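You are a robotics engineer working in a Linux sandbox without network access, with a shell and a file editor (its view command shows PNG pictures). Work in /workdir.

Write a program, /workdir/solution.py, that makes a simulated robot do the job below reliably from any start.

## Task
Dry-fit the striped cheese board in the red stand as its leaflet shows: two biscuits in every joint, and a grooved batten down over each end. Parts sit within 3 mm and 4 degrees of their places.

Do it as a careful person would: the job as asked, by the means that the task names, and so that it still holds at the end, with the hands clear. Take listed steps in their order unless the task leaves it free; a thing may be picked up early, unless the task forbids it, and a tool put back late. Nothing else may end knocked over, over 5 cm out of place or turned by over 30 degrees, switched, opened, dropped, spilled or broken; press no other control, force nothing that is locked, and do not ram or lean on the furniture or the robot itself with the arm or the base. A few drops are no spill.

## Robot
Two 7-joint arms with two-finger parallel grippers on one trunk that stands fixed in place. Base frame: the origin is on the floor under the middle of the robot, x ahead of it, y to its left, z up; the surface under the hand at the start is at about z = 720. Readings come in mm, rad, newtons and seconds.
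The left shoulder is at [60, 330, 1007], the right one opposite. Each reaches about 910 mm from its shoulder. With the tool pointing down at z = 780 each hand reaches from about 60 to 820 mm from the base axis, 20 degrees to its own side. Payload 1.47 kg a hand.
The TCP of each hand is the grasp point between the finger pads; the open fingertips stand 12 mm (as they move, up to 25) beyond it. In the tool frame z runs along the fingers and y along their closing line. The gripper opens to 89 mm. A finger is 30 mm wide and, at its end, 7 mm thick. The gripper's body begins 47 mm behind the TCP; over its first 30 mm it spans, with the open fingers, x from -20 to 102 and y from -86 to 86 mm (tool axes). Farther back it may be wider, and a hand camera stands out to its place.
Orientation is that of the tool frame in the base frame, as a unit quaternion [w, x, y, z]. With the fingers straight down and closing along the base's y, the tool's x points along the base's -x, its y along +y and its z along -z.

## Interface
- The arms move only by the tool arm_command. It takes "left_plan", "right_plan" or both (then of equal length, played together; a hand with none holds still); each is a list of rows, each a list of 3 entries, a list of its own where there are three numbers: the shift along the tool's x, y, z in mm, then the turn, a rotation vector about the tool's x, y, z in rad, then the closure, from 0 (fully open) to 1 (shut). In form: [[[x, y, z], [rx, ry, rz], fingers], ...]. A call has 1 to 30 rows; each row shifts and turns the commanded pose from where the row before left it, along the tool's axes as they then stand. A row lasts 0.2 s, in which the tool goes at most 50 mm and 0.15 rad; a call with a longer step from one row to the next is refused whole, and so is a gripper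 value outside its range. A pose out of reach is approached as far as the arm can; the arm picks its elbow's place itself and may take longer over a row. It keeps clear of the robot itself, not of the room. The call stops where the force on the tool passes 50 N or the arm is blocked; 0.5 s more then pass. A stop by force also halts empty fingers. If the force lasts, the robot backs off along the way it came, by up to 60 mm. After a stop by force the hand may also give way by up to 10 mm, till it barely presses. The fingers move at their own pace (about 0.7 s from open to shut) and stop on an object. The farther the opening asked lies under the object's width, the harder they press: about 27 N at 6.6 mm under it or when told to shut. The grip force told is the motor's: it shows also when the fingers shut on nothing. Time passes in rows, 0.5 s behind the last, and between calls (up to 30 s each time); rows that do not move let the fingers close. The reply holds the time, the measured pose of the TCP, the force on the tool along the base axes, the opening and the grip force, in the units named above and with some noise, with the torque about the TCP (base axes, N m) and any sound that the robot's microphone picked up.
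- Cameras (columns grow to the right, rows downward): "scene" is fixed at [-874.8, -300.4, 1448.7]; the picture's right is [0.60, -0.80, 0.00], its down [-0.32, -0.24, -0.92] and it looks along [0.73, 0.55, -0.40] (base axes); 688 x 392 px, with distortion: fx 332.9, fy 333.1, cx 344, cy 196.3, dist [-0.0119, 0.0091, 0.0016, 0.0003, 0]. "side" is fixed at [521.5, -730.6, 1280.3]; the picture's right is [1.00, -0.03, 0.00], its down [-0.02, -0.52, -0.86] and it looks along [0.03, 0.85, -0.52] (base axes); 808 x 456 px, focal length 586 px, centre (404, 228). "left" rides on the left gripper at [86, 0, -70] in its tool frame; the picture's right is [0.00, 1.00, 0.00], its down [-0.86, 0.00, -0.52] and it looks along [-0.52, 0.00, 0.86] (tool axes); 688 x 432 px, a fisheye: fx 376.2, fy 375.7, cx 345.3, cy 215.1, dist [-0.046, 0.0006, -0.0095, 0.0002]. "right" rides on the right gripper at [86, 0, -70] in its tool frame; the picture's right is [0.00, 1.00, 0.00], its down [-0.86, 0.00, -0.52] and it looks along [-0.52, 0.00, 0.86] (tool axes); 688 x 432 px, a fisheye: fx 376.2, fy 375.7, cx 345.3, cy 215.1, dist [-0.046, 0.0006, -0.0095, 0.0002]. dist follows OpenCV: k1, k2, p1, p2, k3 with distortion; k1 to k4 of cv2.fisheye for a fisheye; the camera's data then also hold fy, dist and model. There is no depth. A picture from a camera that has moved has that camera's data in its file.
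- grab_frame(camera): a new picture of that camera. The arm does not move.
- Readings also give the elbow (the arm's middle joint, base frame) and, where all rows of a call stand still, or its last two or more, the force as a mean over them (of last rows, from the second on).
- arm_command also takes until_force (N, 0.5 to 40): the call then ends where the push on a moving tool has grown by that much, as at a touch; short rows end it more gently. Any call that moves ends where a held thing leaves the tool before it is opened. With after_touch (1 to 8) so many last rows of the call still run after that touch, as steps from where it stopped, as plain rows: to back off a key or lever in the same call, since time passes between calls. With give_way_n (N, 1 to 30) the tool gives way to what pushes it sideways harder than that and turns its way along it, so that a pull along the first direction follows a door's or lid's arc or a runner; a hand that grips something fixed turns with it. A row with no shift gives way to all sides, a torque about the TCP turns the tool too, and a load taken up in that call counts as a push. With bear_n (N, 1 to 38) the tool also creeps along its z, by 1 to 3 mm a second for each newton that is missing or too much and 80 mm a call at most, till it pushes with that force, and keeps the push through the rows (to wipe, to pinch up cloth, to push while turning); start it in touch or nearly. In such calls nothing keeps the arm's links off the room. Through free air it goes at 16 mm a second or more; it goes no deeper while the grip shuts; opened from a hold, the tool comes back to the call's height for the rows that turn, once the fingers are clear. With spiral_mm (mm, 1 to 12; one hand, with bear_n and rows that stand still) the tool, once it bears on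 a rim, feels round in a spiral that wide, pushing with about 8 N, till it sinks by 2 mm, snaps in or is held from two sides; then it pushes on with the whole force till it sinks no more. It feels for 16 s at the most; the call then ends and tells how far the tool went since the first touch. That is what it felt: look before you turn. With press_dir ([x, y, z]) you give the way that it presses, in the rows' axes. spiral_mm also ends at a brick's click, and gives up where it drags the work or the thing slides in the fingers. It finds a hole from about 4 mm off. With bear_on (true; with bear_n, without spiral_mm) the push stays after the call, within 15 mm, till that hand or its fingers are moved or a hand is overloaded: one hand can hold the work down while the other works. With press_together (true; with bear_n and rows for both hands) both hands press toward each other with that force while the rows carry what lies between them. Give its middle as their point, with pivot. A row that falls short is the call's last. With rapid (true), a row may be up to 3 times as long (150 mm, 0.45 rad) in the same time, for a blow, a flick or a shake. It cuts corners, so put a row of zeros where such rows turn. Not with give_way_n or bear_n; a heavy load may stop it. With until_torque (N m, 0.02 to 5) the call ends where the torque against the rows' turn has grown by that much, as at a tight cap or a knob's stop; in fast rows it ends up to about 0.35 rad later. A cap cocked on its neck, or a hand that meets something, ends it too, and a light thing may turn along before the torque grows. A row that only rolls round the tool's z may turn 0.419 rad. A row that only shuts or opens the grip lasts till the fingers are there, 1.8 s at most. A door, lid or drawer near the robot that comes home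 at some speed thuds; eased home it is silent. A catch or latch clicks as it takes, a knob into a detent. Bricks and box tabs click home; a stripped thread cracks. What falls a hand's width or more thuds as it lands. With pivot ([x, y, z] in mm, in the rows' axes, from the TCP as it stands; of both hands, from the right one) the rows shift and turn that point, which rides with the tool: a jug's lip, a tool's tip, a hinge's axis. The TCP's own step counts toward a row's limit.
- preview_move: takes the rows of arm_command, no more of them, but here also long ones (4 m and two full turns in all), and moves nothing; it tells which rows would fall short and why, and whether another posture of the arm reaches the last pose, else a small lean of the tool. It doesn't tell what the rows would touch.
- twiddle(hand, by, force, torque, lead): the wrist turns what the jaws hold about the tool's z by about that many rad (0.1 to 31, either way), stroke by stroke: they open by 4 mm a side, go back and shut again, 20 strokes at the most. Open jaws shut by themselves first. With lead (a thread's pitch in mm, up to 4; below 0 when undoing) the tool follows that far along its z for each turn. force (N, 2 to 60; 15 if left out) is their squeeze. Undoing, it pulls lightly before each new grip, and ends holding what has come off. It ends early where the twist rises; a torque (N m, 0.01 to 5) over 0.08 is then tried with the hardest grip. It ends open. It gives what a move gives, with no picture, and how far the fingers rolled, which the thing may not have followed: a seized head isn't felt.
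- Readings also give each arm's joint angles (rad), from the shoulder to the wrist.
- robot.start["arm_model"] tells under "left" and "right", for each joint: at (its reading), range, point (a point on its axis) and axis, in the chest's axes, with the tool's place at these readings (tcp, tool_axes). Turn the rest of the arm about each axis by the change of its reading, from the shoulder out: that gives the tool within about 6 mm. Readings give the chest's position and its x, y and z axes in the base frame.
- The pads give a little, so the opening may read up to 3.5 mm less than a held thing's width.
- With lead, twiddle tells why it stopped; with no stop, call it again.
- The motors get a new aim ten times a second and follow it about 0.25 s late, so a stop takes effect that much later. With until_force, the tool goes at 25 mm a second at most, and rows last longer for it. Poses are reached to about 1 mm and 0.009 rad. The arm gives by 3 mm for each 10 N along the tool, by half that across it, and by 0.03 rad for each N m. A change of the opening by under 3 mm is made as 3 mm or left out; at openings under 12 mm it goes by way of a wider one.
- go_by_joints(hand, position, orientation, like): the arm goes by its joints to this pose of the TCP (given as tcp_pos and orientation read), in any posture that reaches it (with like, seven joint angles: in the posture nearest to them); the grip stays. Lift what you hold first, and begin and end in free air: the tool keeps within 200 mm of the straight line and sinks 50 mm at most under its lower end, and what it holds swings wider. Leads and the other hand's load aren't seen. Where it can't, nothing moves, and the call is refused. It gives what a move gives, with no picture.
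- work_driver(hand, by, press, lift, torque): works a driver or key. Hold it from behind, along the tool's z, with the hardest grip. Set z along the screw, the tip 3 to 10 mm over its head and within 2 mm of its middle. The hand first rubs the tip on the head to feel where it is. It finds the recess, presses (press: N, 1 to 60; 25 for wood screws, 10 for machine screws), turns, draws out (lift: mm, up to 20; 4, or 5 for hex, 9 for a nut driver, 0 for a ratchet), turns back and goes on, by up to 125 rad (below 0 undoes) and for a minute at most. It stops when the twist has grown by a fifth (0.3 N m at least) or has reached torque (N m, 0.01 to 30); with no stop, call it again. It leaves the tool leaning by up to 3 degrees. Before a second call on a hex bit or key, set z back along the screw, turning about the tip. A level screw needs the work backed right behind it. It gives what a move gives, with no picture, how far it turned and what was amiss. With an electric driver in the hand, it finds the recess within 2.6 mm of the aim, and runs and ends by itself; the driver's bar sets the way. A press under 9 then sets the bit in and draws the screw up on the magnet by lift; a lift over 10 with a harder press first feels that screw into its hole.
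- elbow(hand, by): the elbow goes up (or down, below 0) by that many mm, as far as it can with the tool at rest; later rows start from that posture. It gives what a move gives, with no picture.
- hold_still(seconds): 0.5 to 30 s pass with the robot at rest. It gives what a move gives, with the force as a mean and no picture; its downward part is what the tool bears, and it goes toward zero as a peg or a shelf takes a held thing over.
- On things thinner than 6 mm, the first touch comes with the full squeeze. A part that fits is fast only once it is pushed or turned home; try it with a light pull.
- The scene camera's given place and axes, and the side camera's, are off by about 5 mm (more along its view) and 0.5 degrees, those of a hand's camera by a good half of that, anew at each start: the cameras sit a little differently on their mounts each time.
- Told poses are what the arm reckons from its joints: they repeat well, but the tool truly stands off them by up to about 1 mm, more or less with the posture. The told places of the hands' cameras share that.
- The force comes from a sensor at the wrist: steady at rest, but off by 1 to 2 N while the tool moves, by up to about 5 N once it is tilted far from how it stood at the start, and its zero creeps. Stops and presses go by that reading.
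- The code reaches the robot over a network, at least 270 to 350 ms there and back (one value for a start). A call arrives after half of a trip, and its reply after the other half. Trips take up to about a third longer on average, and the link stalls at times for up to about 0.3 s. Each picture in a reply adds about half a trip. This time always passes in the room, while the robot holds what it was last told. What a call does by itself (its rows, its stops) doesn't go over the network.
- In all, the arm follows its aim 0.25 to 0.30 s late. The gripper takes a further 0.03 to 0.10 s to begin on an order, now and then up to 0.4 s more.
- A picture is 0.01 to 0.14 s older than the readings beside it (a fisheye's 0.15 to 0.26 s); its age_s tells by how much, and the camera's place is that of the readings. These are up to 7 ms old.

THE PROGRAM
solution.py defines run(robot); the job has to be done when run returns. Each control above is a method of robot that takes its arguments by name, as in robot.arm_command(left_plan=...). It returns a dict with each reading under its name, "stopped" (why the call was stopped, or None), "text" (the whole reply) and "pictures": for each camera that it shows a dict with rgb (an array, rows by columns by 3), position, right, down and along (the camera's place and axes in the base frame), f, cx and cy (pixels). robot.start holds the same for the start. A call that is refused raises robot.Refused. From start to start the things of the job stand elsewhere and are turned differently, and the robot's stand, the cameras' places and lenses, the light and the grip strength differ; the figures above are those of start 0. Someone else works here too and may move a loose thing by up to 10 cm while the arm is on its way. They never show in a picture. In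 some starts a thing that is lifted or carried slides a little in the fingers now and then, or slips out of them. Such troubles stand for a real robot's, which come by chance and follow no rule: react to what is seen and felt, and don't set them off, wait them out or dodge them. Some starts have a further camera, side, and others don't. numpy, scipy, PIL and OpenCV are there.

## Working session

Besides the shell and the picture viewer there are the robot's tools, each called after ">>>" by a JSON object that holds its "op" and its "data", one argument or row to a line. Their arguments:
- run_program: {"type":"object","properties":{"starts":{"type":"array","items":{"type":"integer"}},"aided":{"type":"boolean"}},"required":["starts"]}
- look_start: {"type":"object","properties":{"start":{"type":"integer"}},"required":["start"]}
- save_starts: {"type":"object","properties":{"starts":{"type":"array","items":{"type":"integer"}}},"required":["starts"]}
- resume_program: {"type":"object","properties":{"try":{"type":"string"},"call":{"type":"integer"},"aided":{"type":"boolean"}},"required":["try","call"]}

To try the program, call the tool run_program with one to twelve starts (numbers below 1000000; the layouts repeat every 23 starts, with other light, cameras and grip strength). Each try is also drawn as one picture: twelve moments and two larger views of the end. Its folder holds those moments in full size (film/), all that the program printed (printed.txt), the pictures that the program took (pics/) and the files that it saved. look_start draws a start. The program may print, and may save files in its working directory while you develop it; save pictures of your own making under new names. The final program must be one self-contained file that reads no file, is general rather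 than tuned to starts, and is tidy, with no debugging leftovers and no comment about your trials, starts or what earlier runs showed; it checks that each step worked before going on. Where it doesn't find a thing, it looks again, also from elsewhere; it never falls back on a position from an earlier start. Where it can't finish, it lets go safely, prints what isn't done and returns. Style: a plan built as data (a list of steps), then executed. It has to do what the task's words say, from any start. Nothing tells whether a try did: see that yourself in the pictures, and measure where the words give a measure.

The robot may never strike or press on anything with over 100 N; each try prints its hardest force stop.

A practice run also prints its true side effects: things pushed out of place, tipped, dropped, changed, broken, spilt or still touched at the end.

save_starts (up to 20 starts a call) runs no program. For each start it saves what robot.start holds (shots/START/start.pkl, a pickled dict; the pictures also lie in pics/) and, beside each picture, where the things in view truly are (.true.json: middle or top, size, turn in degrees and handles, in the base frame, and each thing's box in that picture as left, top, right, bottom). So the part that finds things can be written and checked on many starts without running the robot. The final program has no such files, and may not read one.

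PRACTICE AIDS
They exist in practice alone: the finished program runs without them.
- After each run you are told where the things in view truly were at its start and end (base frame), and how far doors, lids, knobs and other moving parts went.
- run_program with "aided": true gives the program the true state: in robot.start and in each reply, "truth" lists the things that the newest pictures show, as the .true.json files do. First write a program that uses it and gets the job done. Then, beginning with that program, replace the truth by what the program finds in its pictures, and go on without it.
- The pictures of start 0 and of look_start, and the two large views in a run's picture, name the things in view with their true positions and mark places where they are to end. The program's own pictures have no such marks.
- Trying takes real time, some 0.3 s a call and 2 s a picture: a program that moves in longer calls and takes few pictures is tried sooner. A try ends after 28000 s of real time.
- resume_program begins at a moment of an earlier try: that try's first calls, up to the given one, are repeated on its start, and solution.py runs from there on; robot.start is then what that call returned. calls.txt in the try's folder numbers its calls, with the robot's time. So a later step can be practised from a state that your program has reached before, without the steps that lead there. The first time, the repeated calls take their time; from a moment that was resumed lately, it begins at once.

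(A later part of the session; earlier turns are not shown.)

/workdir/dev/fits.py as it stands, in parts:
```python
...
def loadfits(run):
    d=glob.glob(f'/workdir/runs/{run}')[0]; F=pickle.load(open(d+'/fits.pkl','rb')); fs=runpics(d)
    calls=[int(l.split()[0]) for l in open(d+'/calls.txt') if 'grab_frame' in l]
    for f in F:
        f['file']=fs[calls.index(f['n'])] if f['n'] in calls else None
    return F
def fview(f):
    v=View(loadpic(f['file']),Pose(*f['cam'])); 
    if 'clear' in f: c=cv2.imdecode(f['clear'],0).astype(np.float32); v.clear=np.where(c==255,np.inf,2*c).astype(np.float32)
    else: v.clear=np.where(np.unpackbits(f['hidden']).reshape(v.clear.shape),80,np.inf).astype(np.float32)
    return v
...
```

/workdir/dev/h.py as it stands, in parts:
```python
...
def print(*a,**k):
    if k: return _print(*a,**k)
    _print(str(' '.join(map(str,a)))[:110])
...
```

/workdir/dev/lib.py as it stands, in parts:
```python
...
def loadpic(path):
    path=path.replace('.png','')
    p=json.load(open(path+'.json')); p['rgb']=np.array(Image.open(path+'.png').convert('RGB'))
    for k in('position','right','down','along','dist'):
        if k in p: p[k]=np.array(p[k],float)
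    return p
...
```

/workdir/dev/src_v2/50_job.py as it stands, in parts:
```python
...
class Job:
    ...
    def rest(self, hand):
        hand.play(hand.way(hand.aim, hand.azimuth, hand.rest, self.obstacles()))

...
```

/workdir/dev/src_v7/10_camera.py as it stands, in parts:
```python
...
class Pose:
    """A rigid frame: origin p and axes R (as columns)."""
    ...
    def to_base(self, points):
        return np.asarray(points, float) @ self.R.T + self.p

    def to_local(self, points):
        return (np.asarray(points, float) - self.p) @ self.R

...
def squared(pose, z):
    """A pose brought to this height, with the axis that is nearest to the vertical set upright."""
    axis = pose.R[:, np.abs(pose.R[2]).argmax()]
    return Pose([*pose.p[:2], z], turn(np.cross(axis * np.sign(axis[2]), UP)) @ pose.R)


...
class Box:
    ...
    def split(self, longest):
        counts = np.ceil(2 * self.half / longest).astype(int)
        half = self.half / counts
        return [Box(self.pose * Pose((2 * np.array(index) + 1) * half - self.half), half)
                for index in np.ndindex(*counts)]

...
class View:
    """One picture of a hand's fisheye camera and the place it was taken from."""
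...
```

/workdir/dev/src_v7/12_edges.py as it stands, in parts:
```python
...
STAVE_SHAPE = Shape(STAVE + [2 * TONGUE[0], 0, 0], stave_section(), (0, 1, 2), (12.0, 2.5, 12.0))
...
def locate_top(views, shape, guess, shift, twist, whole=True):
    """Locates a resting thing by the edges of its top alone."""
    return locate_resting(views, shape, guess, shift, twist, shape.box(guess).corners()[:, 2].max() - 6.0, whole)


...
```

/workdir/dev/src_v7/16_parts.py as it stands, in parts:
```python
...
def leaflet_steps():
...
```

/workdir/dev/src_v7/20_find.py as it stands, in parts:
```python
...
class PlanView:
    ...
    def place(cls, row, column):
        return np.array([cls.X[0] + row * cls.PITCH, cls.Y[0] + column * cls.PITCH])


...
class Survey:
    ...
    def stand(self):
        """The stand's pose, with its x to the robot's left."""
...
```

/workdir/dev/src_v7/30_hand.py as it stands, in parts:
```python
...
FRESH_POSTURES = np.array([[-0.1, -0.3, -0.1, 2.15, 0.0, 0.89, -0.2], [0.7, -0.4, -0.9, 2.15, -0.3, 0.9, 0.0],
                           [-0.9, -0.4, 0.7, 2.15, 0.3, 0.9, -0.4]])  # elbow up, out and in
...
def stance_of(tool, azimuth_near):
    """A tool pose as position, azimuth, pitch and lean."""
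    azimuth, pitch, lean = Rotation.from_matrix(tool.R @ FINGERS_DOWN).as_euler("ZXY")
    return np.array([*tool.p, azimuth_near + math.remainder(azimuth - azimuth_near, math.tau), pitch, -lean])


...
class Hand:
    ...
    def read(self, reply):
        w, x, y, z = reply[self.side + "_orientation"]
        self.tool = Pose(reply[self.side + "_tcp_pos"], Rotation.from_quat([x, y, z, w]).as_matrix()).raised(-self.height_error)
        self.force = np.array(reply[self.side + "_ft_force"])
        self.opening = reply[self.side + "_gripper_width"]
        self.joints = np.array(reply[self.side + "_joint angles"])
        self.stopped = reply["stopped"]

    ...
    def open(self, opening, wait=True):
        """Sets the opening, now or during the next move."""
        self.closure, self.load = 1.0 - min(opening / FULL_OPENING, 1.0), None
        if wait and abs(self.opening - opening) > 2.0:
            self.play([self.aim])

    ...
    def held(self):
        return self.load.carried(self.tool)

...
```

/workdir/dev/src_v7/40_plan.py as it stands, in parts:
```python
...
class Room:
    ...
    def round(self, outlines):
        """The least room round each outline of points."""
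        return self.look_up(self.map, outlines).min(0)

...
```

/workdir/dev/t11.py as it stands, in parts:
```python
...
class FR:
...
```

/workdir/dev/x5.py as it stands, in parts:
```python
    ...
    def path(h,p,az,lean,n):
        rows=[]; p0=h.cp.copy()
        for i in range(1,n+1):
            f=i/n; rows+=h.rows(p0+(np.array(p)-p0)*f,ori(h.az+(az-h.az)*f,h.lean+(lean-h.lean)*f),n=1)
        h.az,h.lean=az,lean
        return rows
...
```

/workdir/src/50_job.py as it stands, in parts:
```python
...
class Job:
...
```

View /workdir/pics/a.png

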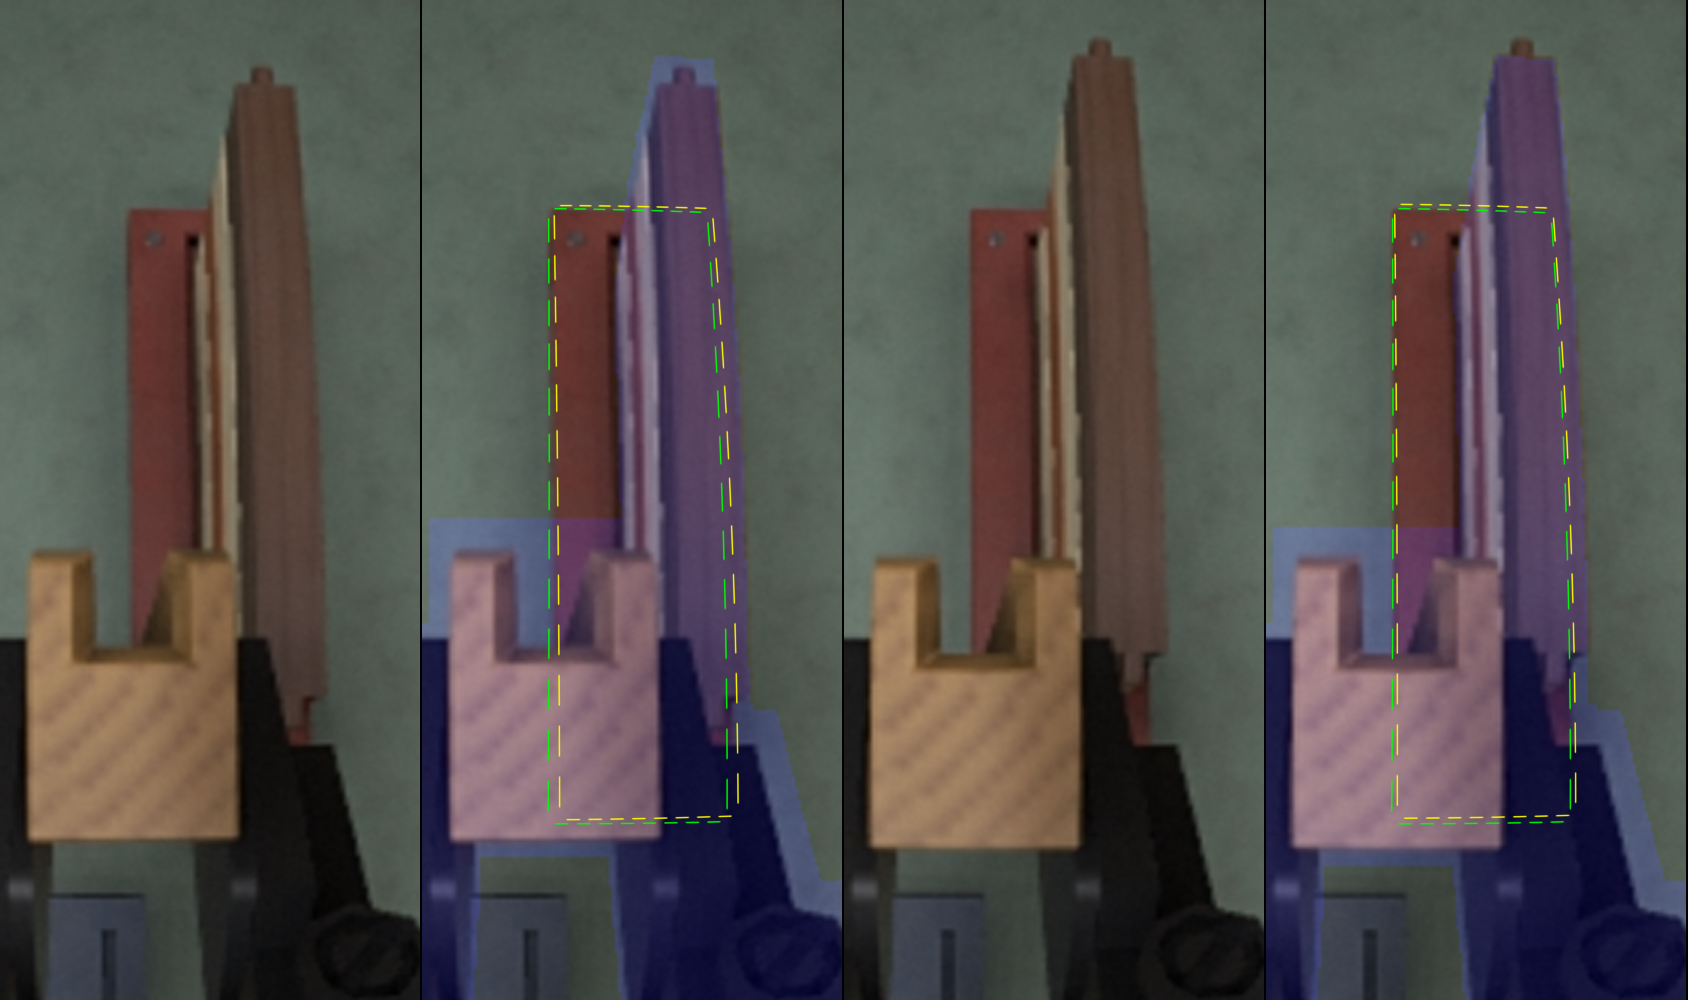

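```bash
cd /workdir && cat > dev/t55.py <<'E'
# batten aim: by the stand vs by the top stave
exec(open('/workdir/dev/fits.py').read().split("if __name__")[0])
steps=leaflet_steps(); rows=[]
for d in sorted(glob.glob('/workdir/runs/0[12]*_start*')):
    if not os.path.exists(d+'/fits.pkl') or int(os.path.basename(d)[:3])<16: continue
    try: F=loadfits(os.path.basename(d))
    except Exception as e: continue
    L=open(d+'/log.txt').read().split('\n'); k=0
    if not any('STEP stave 5' in l for l in L) or sum('check' in l for l in L)<13: continue
    for i,f in enumerate(F):
        if f['shape']=='stand' and i and F[i-1]['shape']=='batten' and F[i-1]['n']==f['n'] and f['file']:
            k+=1
            if k>4: break
            v=fview(f); stand=Pose(*f['guess']); held=Pose(*F[i-1]['pose'])
            w=View(loadpic(f['file']),Pose(*f['cam'])); tool=None
            fv=fview(F[i-1]); 
            # undo the board's cover: keep only what is nearer than the board
            v2=fview(f); v2.clear=np.where(v2.clear<150,v2.clear,np.inf).astype(np.float32)
            exp=stand*steps[12].part.pose
            top,q=locate_top([v2],STAVE_SHAPE,exp,(12.,5.,5.),0.025,whole=False)
            end=np.sign(stand.to_local(held.p)[0])*103.7
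            a=stand.to_local(squared(Pose(*f['pose']),stand.p[2]).to_base([end,0,0])); b=stand.to_local(squared(top,exp.p[2]).to_base([end,0,0]))
            j=next(j for j,l in enumerate(L) if l.startswith('%4d'%f['n']) and ' aim ' in l); lows=[]
            for l in L[j+1:]:
                if 'lower ->' in l: lows.append(round(float(l.split()[-1])))
                if 'check' in l or 'MISHAP' in l: break
            print(os.path.basename(d)[:11].ljust(11),f['n'],'R' if end<0 else 'L','stand %5.1f %5.1f q%.2f | top %5.1f %5.1f q%.2f | diff %5.1f %5.1f'%(a[0]-end,a[1],f['q'],b[0]-end,b[1],q,b[0]-a[0],b[1]-a[1]),lows[:6],l.split('check')[-1][:16] if 'check' in l else 'X')
E
python3 dev/t55.py
```

```text
016_start12 262 R stand   0.8  -0.2 q1.00 | top  -0.3  -2.4 q1.00 | diff  -1.1  -2.2 [16, 0]  [0.6 0.2 0. ]
016_start12 340 L stand   0.4   0.0 q1.00 | top   3.9  -2.0 q1.00 | diff   3.4  -2.0 [15, -1]  [0.  0.3 0. ]
016_start16 264 R stand  -0.1   1.4 q1.00 | top  -1.0  -1.2 q0.92 | diff  -0.9  -2.6 [16, -1]  [1.  0.6 0. ]
016_start16 300 L stand  -0.2   1.0 q1.00 | top   0.6  -0.9 q0.97 | diff   0.7  -1.9 [16, 0]  [-1.   0.5  0. 
016_start22 288 R stand  -1.1   1.1 q1.00 | top  -0.8  -0.0 q0.78 | diff   0.3  -1.1 [15, 1]  [ 0.8 -0.5  0. 
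016_start22 322 L stand   0.4   2.3 q1.00 | top   1.6   0.5 q0.97 | diff   1.2  -1.8 [15, 0]  [-0.1  0.1  0. 
016_start24 302 R stand  -0.9  -0.2 q1.00 | top  -0.3  -1.1 q0.75 | diff   0.6  -0.9 [15, 9, -1]  [-0.3 -0.   0. 
016_start24 341 L stand  -0.1  -1.3 q1.00 | top  -1.0  -2.4 q0.97 | diff  -0.9  -1.2 [15, 0]  [-1.1  0.3  0. 
016_start25 271 R stand  -3.7   1.1 q1.00 | top  -3.6  -1.0 q1.00 | diff   0.1  -2.1 [15, -1]  [-0.1  0.2  0. 
016_start25 304 L stand  -2.7  -1.5 q1.00 | top  -1.7  -2.2 q1.00 | diff   1.0  -0.8 [15, 10, 10, -1]  [-0.8 -0.6  0. 
016_start27 307 R stand   0.8   3.4 q1.00 | top   0.9  -0.5 q0.95 | diff   0.1  -3.9 [170, 170, 170, 170, 17, 0]  [-0.7  0.7  0. 
016_start27 362 L stand  -1.7  -1.6 q0.75 | top   1.4  -2.2 q1.00 | diff   3.0  -0.5 [16, 2]  [-0.5 -1.5  0. 
016_start30 252 R stand  -1.2   1.3 q1.00 | top  -0.8  -0.2 q0.96 | diff   0.4  -1.5 [16, 0]  [0.1 0.8 0. ]
016_start30 289 L stand  -0.9   1.9 q1.00 | top  -0.9  -1.8 q1.00 | diff  -0.0  -3.7 [170, 16, 0]  [-0.1  1.1  0. 
016_start33 275 R stand   0.6   1.0 q1.00 | top  -0.1  -0.2 q0.90 | diff  -0.7  -1.2 [16, 1]  [1.6 0.2 0. ]
016_start41 259 R stand  -1.2  -0.2 q1.00 | top  -1.5  -2.5 q0.94 | diff  -0.3  -2.3 [16, 0]  [-0.1 -0.4  0. 
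016_start41 293 L stand  -1.0   0.9 q0.88 | top  -1.4  -2.4 q1.00 | diff  -0.5  -3.4 [15, 0]  [-1.1  0.4  0. 
016_start42 290 R stand   0.0   0.5 q0.00 | top   0.3   0.5 q0.60 | diff   0.2   0.1 [15, 0]  [ 1.3 -0.   0. 
016_start42 329 L stand   0.9   1.6 q1.00 | top  -0.8   0.3 q1.00 | diff  -1.7  -1.3 [15, -1]  [-0.3 -0.3  0. 
016_start49 270 R stand  -1.1   1.9 q1.00 | top  -1.6  -1.3 q0.94 | diff  -0.6  -3.2 [15, 0]  [0.1 1.5 0. ]
016_start49 307 L stand   0.2   0.1 q1.00 | top  -1.8  -2.1 q0.83 | diff  -2.0  -2.2 [169, 169, 168, 15, 0]  [0.1 0.4 0. ]
025_start24 279 R stand  -0.5   2.1 q1.00 | top  -0.5   0.4 q0.89 | diff   0.1  -1.6 [15, 0]  [0.9 0.4 0. ]
025_start24 312 L stand  -0.8   0.2 q1.00 | top  -0.2  -0.4 q1.00 | diff   0.6  -0.6 [15, 3]  [-2.1 -0.1 -0. 
025_start33 340 R stand  -2.6   0.2 q1.00 | top  -1.8  -1.1 q0.94 | diff   0.8  -1.2 [15, 0]  [ 0.3 -0.2  0. 
025_start33 376 L stand  -0.4   0.5 q1.00 | top   0.7  -1.7 q1.00 | diff   1.1  -2.1 [18, -1]  [-1.7  0.8 -0. 
026_start12 255 R stand   0.1   2.8 q1.00 | top  -1.1   0.3 q1.00 | diff  -1.3  -2.6 [15, -1]  [0.2 1.1 0. ]
026_start12 330 L stand  -0.0  -1.0 q0.00 | top  -2.8  -1.4 q0.89 | diff  -2.8  -0.4 [17, -1]  [ 0.2 -0.2 -0. 
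026_start31 399 R stand  -2.2  -1.4 q1.00 | top  -2.0  -1.9 q0.89 | diff   0.2  -0.5 [15, -1]  [0.1 0.1 0. ]
026_start31 460 L stand   0.9   0.0 q0.86 | top  -1.9  -2.1 q0.94 | diff  -2.8  -2.1 [15, 0]  [-0.2 -0.1 -0. 
026_start32 261 R stand  -1.5   2.0 q1.00 | top  -1.5  -0.7 q0.88 | diff  -0.0  -2.8 [15, 0]  [ 0.8  1.5 -0. 
026_start32 295 L stand   0.2  -0.5 q0.86 | top  -0.6  -3.0 q1.00 | diff  -0.8  -2.4 [16, 10, 0]  [-0.4  0.1  0. 
026_start34 416 R stand  -1.6   1.3 q1.00 | top  -2.4   0.3 q0.83 | diff  -0.9  -1.1 [15, 0]  [ 0.3 -0.4  0. 
026_start34 488 L stand   0.5   2.3 q1.00 | top   1.0  -0.1 q1.00 | diff   0.4  -2.3 [168, 15, -2]  [ 0.1  1.  -0. 
026_start35 276 R stand  -1.8   4.3 q0.86 | top  -2.0   0.4 q0.75 | diff  -0.2  -3.9 [170, 170, 16, 12, 12, 12] X
026_start35 350 R stand  -2.3   2.1 q1.00 | top   8.9  -0.6 q0.88 | diff  11.2  -2.7 [15, -1]  [-0.2 -0.4  0. 
026_start35 388 L stand  -0.2  -0.1 q1.00 | top  10.7  -2.4 q0.89 | diff  11.0  -2.3 [170, 169, 169, 169, 169, 169] X
026_start35 440 L stand  -0.1  -1.3 q1.00 | top  10.1  -2.3 q0.88 | diff  10.2  -1.0 [169, 169, 169, 169, 169, 169] X
026_start37 281 R stand  -1.1   4.1 q1.00 | top  -1.6   0.6 q0.88 | diff  -0.5  -3.4 [15, -1]  [-0.5  1.2  0. 
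026_start37 314 L stand  -0.6  -0.4 q1.00 | top  -3.0  -1.9 q0.75 | diff  -2.4  -1.5 [16, -1]  [-0.1 -0.1 -0. 
026_start39 257 R stand  -0.6   0.5 q1.00 | top  -2.2  -0.4 q0.96 | diff  -1.6  -1.0 [16, -2]  [1.1 0.3 0. ]
026_start39 293 L stand   0.4   2.0 q1.00 | top   0.5  -0.2 q0.94 | diff   0.1  -2.2 [170, 170, 170, 16, 0]  [0.2 0.7 0. ]
```

```bash
cd /workdir && grep -n "STEP right biscuit of joint 3\|STEP stave 4" runs/026_start29/log.txt; awk '$1>=178 && $1<=300' runs/026_start29/log.txt | grep -v "  fit \|settle\|until_force\|posture" | sed -E 's/ q \[.*//; s/ +/ /g' | cut -c1-190 | head -120
```

```text
171: 156  312.7 STEP right biscuit of joint 3
192: 185  368.5 STEP right biscuit of joint 3
231: 227  467.4 STEP right biscuit of joint 3
289: 273  571.0 STEP right biscuit of joint 3
309: 291  605.9 STEP stave 4, the maple stave
 179 358.9 travel left [520.8 59.9 980.6] az0 pi0 le30 miss 1.4
 182 365.5 travel right [ 689.6 -249.9 1039.9] az0 pi0 le36 miss 0.5
 184 368.5 travel right [ 519.8 -250.4 979.8] az0 pi0 le30 miss 0.9
 185 368.5 find biscuit [669. -48.6 724.6] like 0.88
 185 368.5 SURVEY stand [725.5 -2.8 730. ] 90.0 [('pla', [688.0, 312.0, 737.0], 3), ('map', [605.0, 354.0, 737.0], 178), ('bis', [550.0, -284.0, 737.0], -90), ('bis', [550.0, -194.0, 737.0],
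 185 368.5 STEP right biscuit of joint 3
 189 385.9 travel right [614.1 -74.9 755.5] az25 pi0 le62 miss 0.8
 194 398.9 travel right [641.6 -91.7 769.5] az25 pi30 le38 miss 0.5
 196 401.9 travel right [649.4 -59.2 789.2] az25 pi0 le18 miss 0.6
 198 404.7 travel right [619.9 -43.5 771.4] az25 pi-30 le38 miss 0.6
 199 404.7 find biscuit [666.8 -48.3 722.8] like 1.03
 199 404.7 sharpened d[ 0.4 -0.8 -0.3] r[ 68. 15. -14.] like 1.01
 199 404.7 STUDIED biscuit [666.7 -47.9 722. ] up[0.0, 1.0, -0.0] yaw81
 201 412.8 travel right [660.8 -46.7 781.8] az-8 pi0 le45 miss 0.9
 201 412.8 take biscuit [666.7 -47.9 722. ] yaw 81.7 right tilt 0
 202 415.7 feel False [-0.4 -0.7 1.8] f [-1.4 -1. 3.3] w 68.0
 203 417.9 shut w 55.6 f [-3.5 -1.5 6.6] err [-0.3 0.4 3.7]
 207 427.7 ! arm_command {} stopped in row 8 (right hand): the held thing left the tool; the comma []
 207 427.7 MISHAP in play the biscuit has left the right hand
 207 427.7 RECOVER right [ 565.2 -177. 925.8] az42 pi11 le44 w 0.0
 210 433.8 travel right [ 580.1 -350.6 1019.2] az0 pi0 le42 miss 1.3
 212 436.9 travel right [ 580.5 -120.3 1019.6] az0 pi0 le42 miss 0.8
 215 442.8 travel left [ 579.3 400.9 1022.4] az0 pi0 le42 miss 3.2
 217 445.9 travel left [ 581. 170.7 1022. ] az0 pi0 le42 miss 2.9
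 219 454.4 travel left [ 690.4 331.3 1011.8] az0 pi0 le36 miss 2.7
 221 457.9 travel left [521.8 60.4 981. ] az0 pi0 le30 miss 2.8
 224 464.5 travel right [ 689.9 -250.2 1039.5] az0 pi0 le36 miss 0.9
 226 467.4 travel right [ 519.9 -250.3 979.6] az0 pi0 le30 miss 0.6
 227 467.4 find biscuit [ 615.3 -190.4 736.7] like 0.97
 227 467.4 SURVEY stand [725.5 -2.8 730. ] 90.0 [('pla', [686.0, 310.0, 737.0], 4), ('map', [604.0, 354.0, 737.0], 178), ('bis', [550.0, -194.0, 737.0], -90), ('bis', [550.0, -284.0, 737.0],
 227 467.4 STEP right biscuit of joint 3
 228 474.7 travel right [ 564.5 -223.1 775.1] az31 pi0 le62 miss 1.0
 230 477.9 travel right [ 592.9 -236. 781. ] az31 pi30 le38 miss 1.3
 232 480.8 travel right [ 597.4 -203.5 800.6] az31 pi0 le18 miss 1.0
 234 483.9 travel right [ 565.5 -191.1 790.3] az31 pi-30 le38 miss 1.2
 235 483.9 find biscuit [ 614.1 -190.2 734. ] like 1.04
 235 483.9 sharpened d[-0.2 -1. 0.3] r[-49. 7. 13.] like 1.01
 235 483.9 STUDIED biscuit [ 613.8 -190.1 733. ] up[-0.0, 1.0, 0.0] yaw-64
 237 492.2 travel right [ 613.6 -190.1 786.7] az25 pi0 le0 miss 1.0
 237 492.2 take biscuit [ 613.8 -190.1 733. ] yaw -64.6 right tilt 0
 238 495.3 feel True [ 0. -0.5 2.6] f [-0.2 0.4 0.6] w 68.0
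 239 497.2 shut w 56.0 f [ 0.2 -0.4 5.1] err [ 1. -0.2 2.7]
 241 504.2 travel right [556.1 -18.7 873.4] az-117 pi-5 le-50 miss 1.3
 242 508.2 travel left [555. 87.3 903. ] az-54 pi-60 le58 miss 4.4
 244 511.4 travel left [542.4 69.7 929.8] az-22 pi-39 le33 miss 4.0
 245 511.4 offered d[-2. 2.2 -4.9] r[-20. 1. 0.] 1.83
 245 511.4 OFFERED True biscuit [561.9 -8.8 858.2] up[0.09, 0.62, 0.78] yaw153
 246 514.5 travel left [550.5 46.5 913.7] az-23 pi-38 le34 miss 4.2
 247 517.9 feel False [3.4 2.8 1.1] f [0.1 0.2 0.3] w 16.4
 248 519.2 shut w 4.1 f [-0.9 -1.6 1.6] err [2.9 2.4 1.5]
 251 529.0 TAKEN OVER
 252 530.7 ! arm_command {} stopped in row 5 (left hand): the held thing left the tool; the comman []
 252 530.7 MISHAP in play the biscuit has left the left hand
 252 530.7 RECOVER left [638. 37.7 899.8] az-52 pi-21 le36 w 0.0
 255 537.4 travel left [ 580.2 399.8 1020.3] az0 pi0 le42 miss 0.6
 257 540.7 travel left [ 579.8 170.4 1020.6] az0 pi0 le42 miss 0.8
 261 547.8 travel right [ 580.2 -349.7 1020.3] az0 pi0 le42 miss 0.8
 263 550.9 travel right [ 579.5 -119.8 1020.1] az0 pi0 le42 miss 0.8
 265 559.4 travel right [ 689.4 -249.8 1040.7] az0 pi0 le36 miss 1.1
 267 562.3 travel right [ 519.6 -250. 981. ] az0 pi0 le30 miss 1.5
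 270 567.4 travel left [ 689.2 329.7 1010.3] az0 pi0 le36 miss 1.2
 272 571.0 travel left [519.8 59.8 979.9] az0 pi0 le30 miss 0.5
 273 571.0 find biscuit None like 0.00
 273 571.0 SURVEY stand [725.5 -2.8 730. ] 90.0 [('pla', [688.0, 312.0, 737.0], 3), ('map', [606.0, 355.0, 737.0], 177), ('bis', [550.0, -282.0, 737.0], -90), ('bis', [550.0, -194.0, 737.0],
 273 571.0 STEP right biscuit of joint 3
 275 581.8 travel right [ 551.3 -328. 807.3] az90 pi0 le40 miss 0.8
 277 584.0 travel right [ 548.9 -297.4 785.5] az90 pi0 le40 miss 1.0
 278 584.0 take biscuit [ 549.4 -284.5 737.3] yaw -90.3 right tilt 0
 279 586.5 feel False [ 0.9 -0.5 0.7] f [ 0. -0.1 0.4] w 16.0
 280 587.9 shut w 4.1 f [-0.4 -0.1 0.4] err [ 0.6 -0.1 0.6]
 282 592.4 travel right [724.9 -63. 916.5] az90 pi0 le40 miss 1.2
 283 592.4 aim [ 2.6 -0.5 -0. ] 7
 287 601.3 feel True [-0.2 0.2 5. ] f [0. 0.3 0.8] w 4.1
 287 601.3 lower -> -1.0
 290 605.9 travel right [636.3 -97.7 905. ] az90 pi0 le40 miss 1.1
 291 605.9 check [-0.1 0.7 0. ]
 291 605.9 STEP stave 4, the maple stave
 296 618.2 travel left [557.6 358.5 847.8] az-2 pi0 le38 miss 0.5
 298 620.7 travel left [590.9 355.9 790.1] az-3 pi0 le38 miss 0.8
 299 620.7 take maple stave [606. 355.1 737. ] yaw 177.3 left tilt 0
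 300 623.6 feel False [-0.2 0.1 0.2] f [ 0.4 -0.1 -0.1] w 29.5
```

```bash
cd /workdir && cat > dev/t56.py <<'E'
import glob,os,re
for d in sorted(glob.glob('/workdir/runs/0*_start*')):
    if not os.path.exists(d+'/log.txt'): continue
    L=open(d+'/log.txt').read().split('\n')
    if any('INJECTED' in l for l in L): tag='inj'
    else: tag='   '
    s=''; t0=0
    for l in L:
        m=re.match(r' *(\d+) +([\d.]+) +(.*)',l)
        if not m: continue
        t,x=float(m[2]),m[3]
        if x.startswith('shut w'):
            w=float(x.split()[2]); t0=t
            s+=' '+('b' if w<6 else 'S' if w<20 else 'W' if w<30 else 'X' if w<40 else 'T')
        if 'TAKEN OVER' in x: s+='h'
        if 'INJECTED' in x: s+='i'
        if 'has left' in x and not s.endswith('i'): s+='!%d'%(t-t0)
        if 'has slid' in x: s+='~'
    if '!' in s or '~' in s: print(os.path.basename(d).replace('_start','_').ljust(7),tag,s)
E
python3 dev/t56.py
```

```text
013_2        S b b S b b S b b S!1
013_6        S b b S b!1
013_8        S b!4
016_12       S b b S b b b S b b S b b S S W S!3 S
016_24       S b b S b b S b b S!2 S b b b S S W S
016_29       S S S S b b S S S S b b S b b S b b!4
016_33       S S b b S b b S b b S b b S S W!5
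021_4   inj  Si X Sh bi T T!24 T T T T
021_6   inj  Si X Sh bi T T T T T bh b!1
023_2   inj  Si S S~ S Wi W Sh
023_9   inj  Si W S W Sh~
024_7   inj  Si S Sh~ S Wi S S
025_12       S b b S b b b!1 T!5 T bh S b b!4
025_29       S b b S b b S S b b b S b!4 W
025_33       S S b b S b b S!3 X Sh b!1 b b S b b S S W S
026_12       S b b S b b S b b S b b S S W S!3 S
026_29       S b b S b b S b b!3 T!9 T bh!11 b S b
026_31       S b b S b b S b b!3 b T!5 T bh S b b S!2 S S W S~ S
026_34       S b b S b!3 T!3 T bh b S b b S b b S S W!4 W Sh
```

```bash
cd /workdir && cat > dev/t57.py <<'E'
import glob,os,re
for d in sorted(glob.glob('/workdir/runs/02[156]*_start*')):
    L=open(d+'/log.txt').read().split('\n'); held=None; s=[]
    for l in L:
        m=re.match(r' *(\d+) +([\d.]+) +(.*)',l)
        if not m: continue
        x=m[3]
        if x.startswith('shut w'): held=x.split()[2]
        if x.startswith(('check','SETDOWN','SURVEY','fit stand')) or 'has left' in x: held=None
        if x.startswith('posture'): s.append(m[1]+x.split()[1][0]+('*'+held if held else ''))
    print(os.path.basename(d),' '.join(s)[:260])
E
python3 dev/t57.py; python3 - <<'E'
exec(open('/workdir/dev/t11.py').read().split("def desc")[0])
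j=Job(FR)
for h in j.hands:
    print(h.rest.p,np.degrees(stance_of(h.rest,0)[3:]),[h.arm.place(p)[0].p for p in FRESH_POSTURES])
E
```

```text
021_start1 14r 83r 88r 119r 124r 155r 160r 191r 196r 227r 232r 263r 268r
021_start4 14r 76l 105l 183l 229r 234r 279l 291r 303l*56.0 368l 397l*56.0 404l*56.0
021_start6 49l 54l 67l*33.9 72r*33.9 129r 156r 196r 201r 210r 250r 255r 264r 304r 309r 318r 357r 381r 406r 462r 467r 492r 506r 549r 554r 585r 624r 652r 680r
025_start12 151r 184r 221r 238r 243r 262l*56.0 267l*56.0 276l*4.1 354r 409r 439r 469r 499r 529r
025_start24 43r*4.0 56r 77l 256l*18.1 270r
025_start29 69r 299r 336r 369r 376r 389r 394r 415l 444l 458l 477l
025_start33 166r 171r 313l
026_start12 240l*18.0 246r 311r 316r
026_start29 53r 188r 193r 206r*55.6 295l 323r*4.1
026_start31 186r 191r 210l 219l 225l 254l 259l 306l*17.9 390r
026_start32 19l 51r*3.9 62r
026_start34 87r 119r 176r 181r 225r 244l*4.2 460r
026_start35 261l*17.9 267r
026_start37 57r 266l*17.9 272r
026_start39 19l 29l*18.0 291l*18.0
[574.81 434.17 998.37] [ 0.29  2.61 13.02] [array([ 531.08,  425.47, 1084.43]), array([ 527.79,  465.95, 1052.9 ]), array([ 540.81,  381.6 , 1082.23])]
[ 574.78 -434.36  998.41] [-0.31 -2.61 13.01] [array([ 531.05, -425.64, 1084.46]), array([ 527.76, -466.1 , 1052.94]), array([ 540.77, -381.79, 1082.24])]
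```

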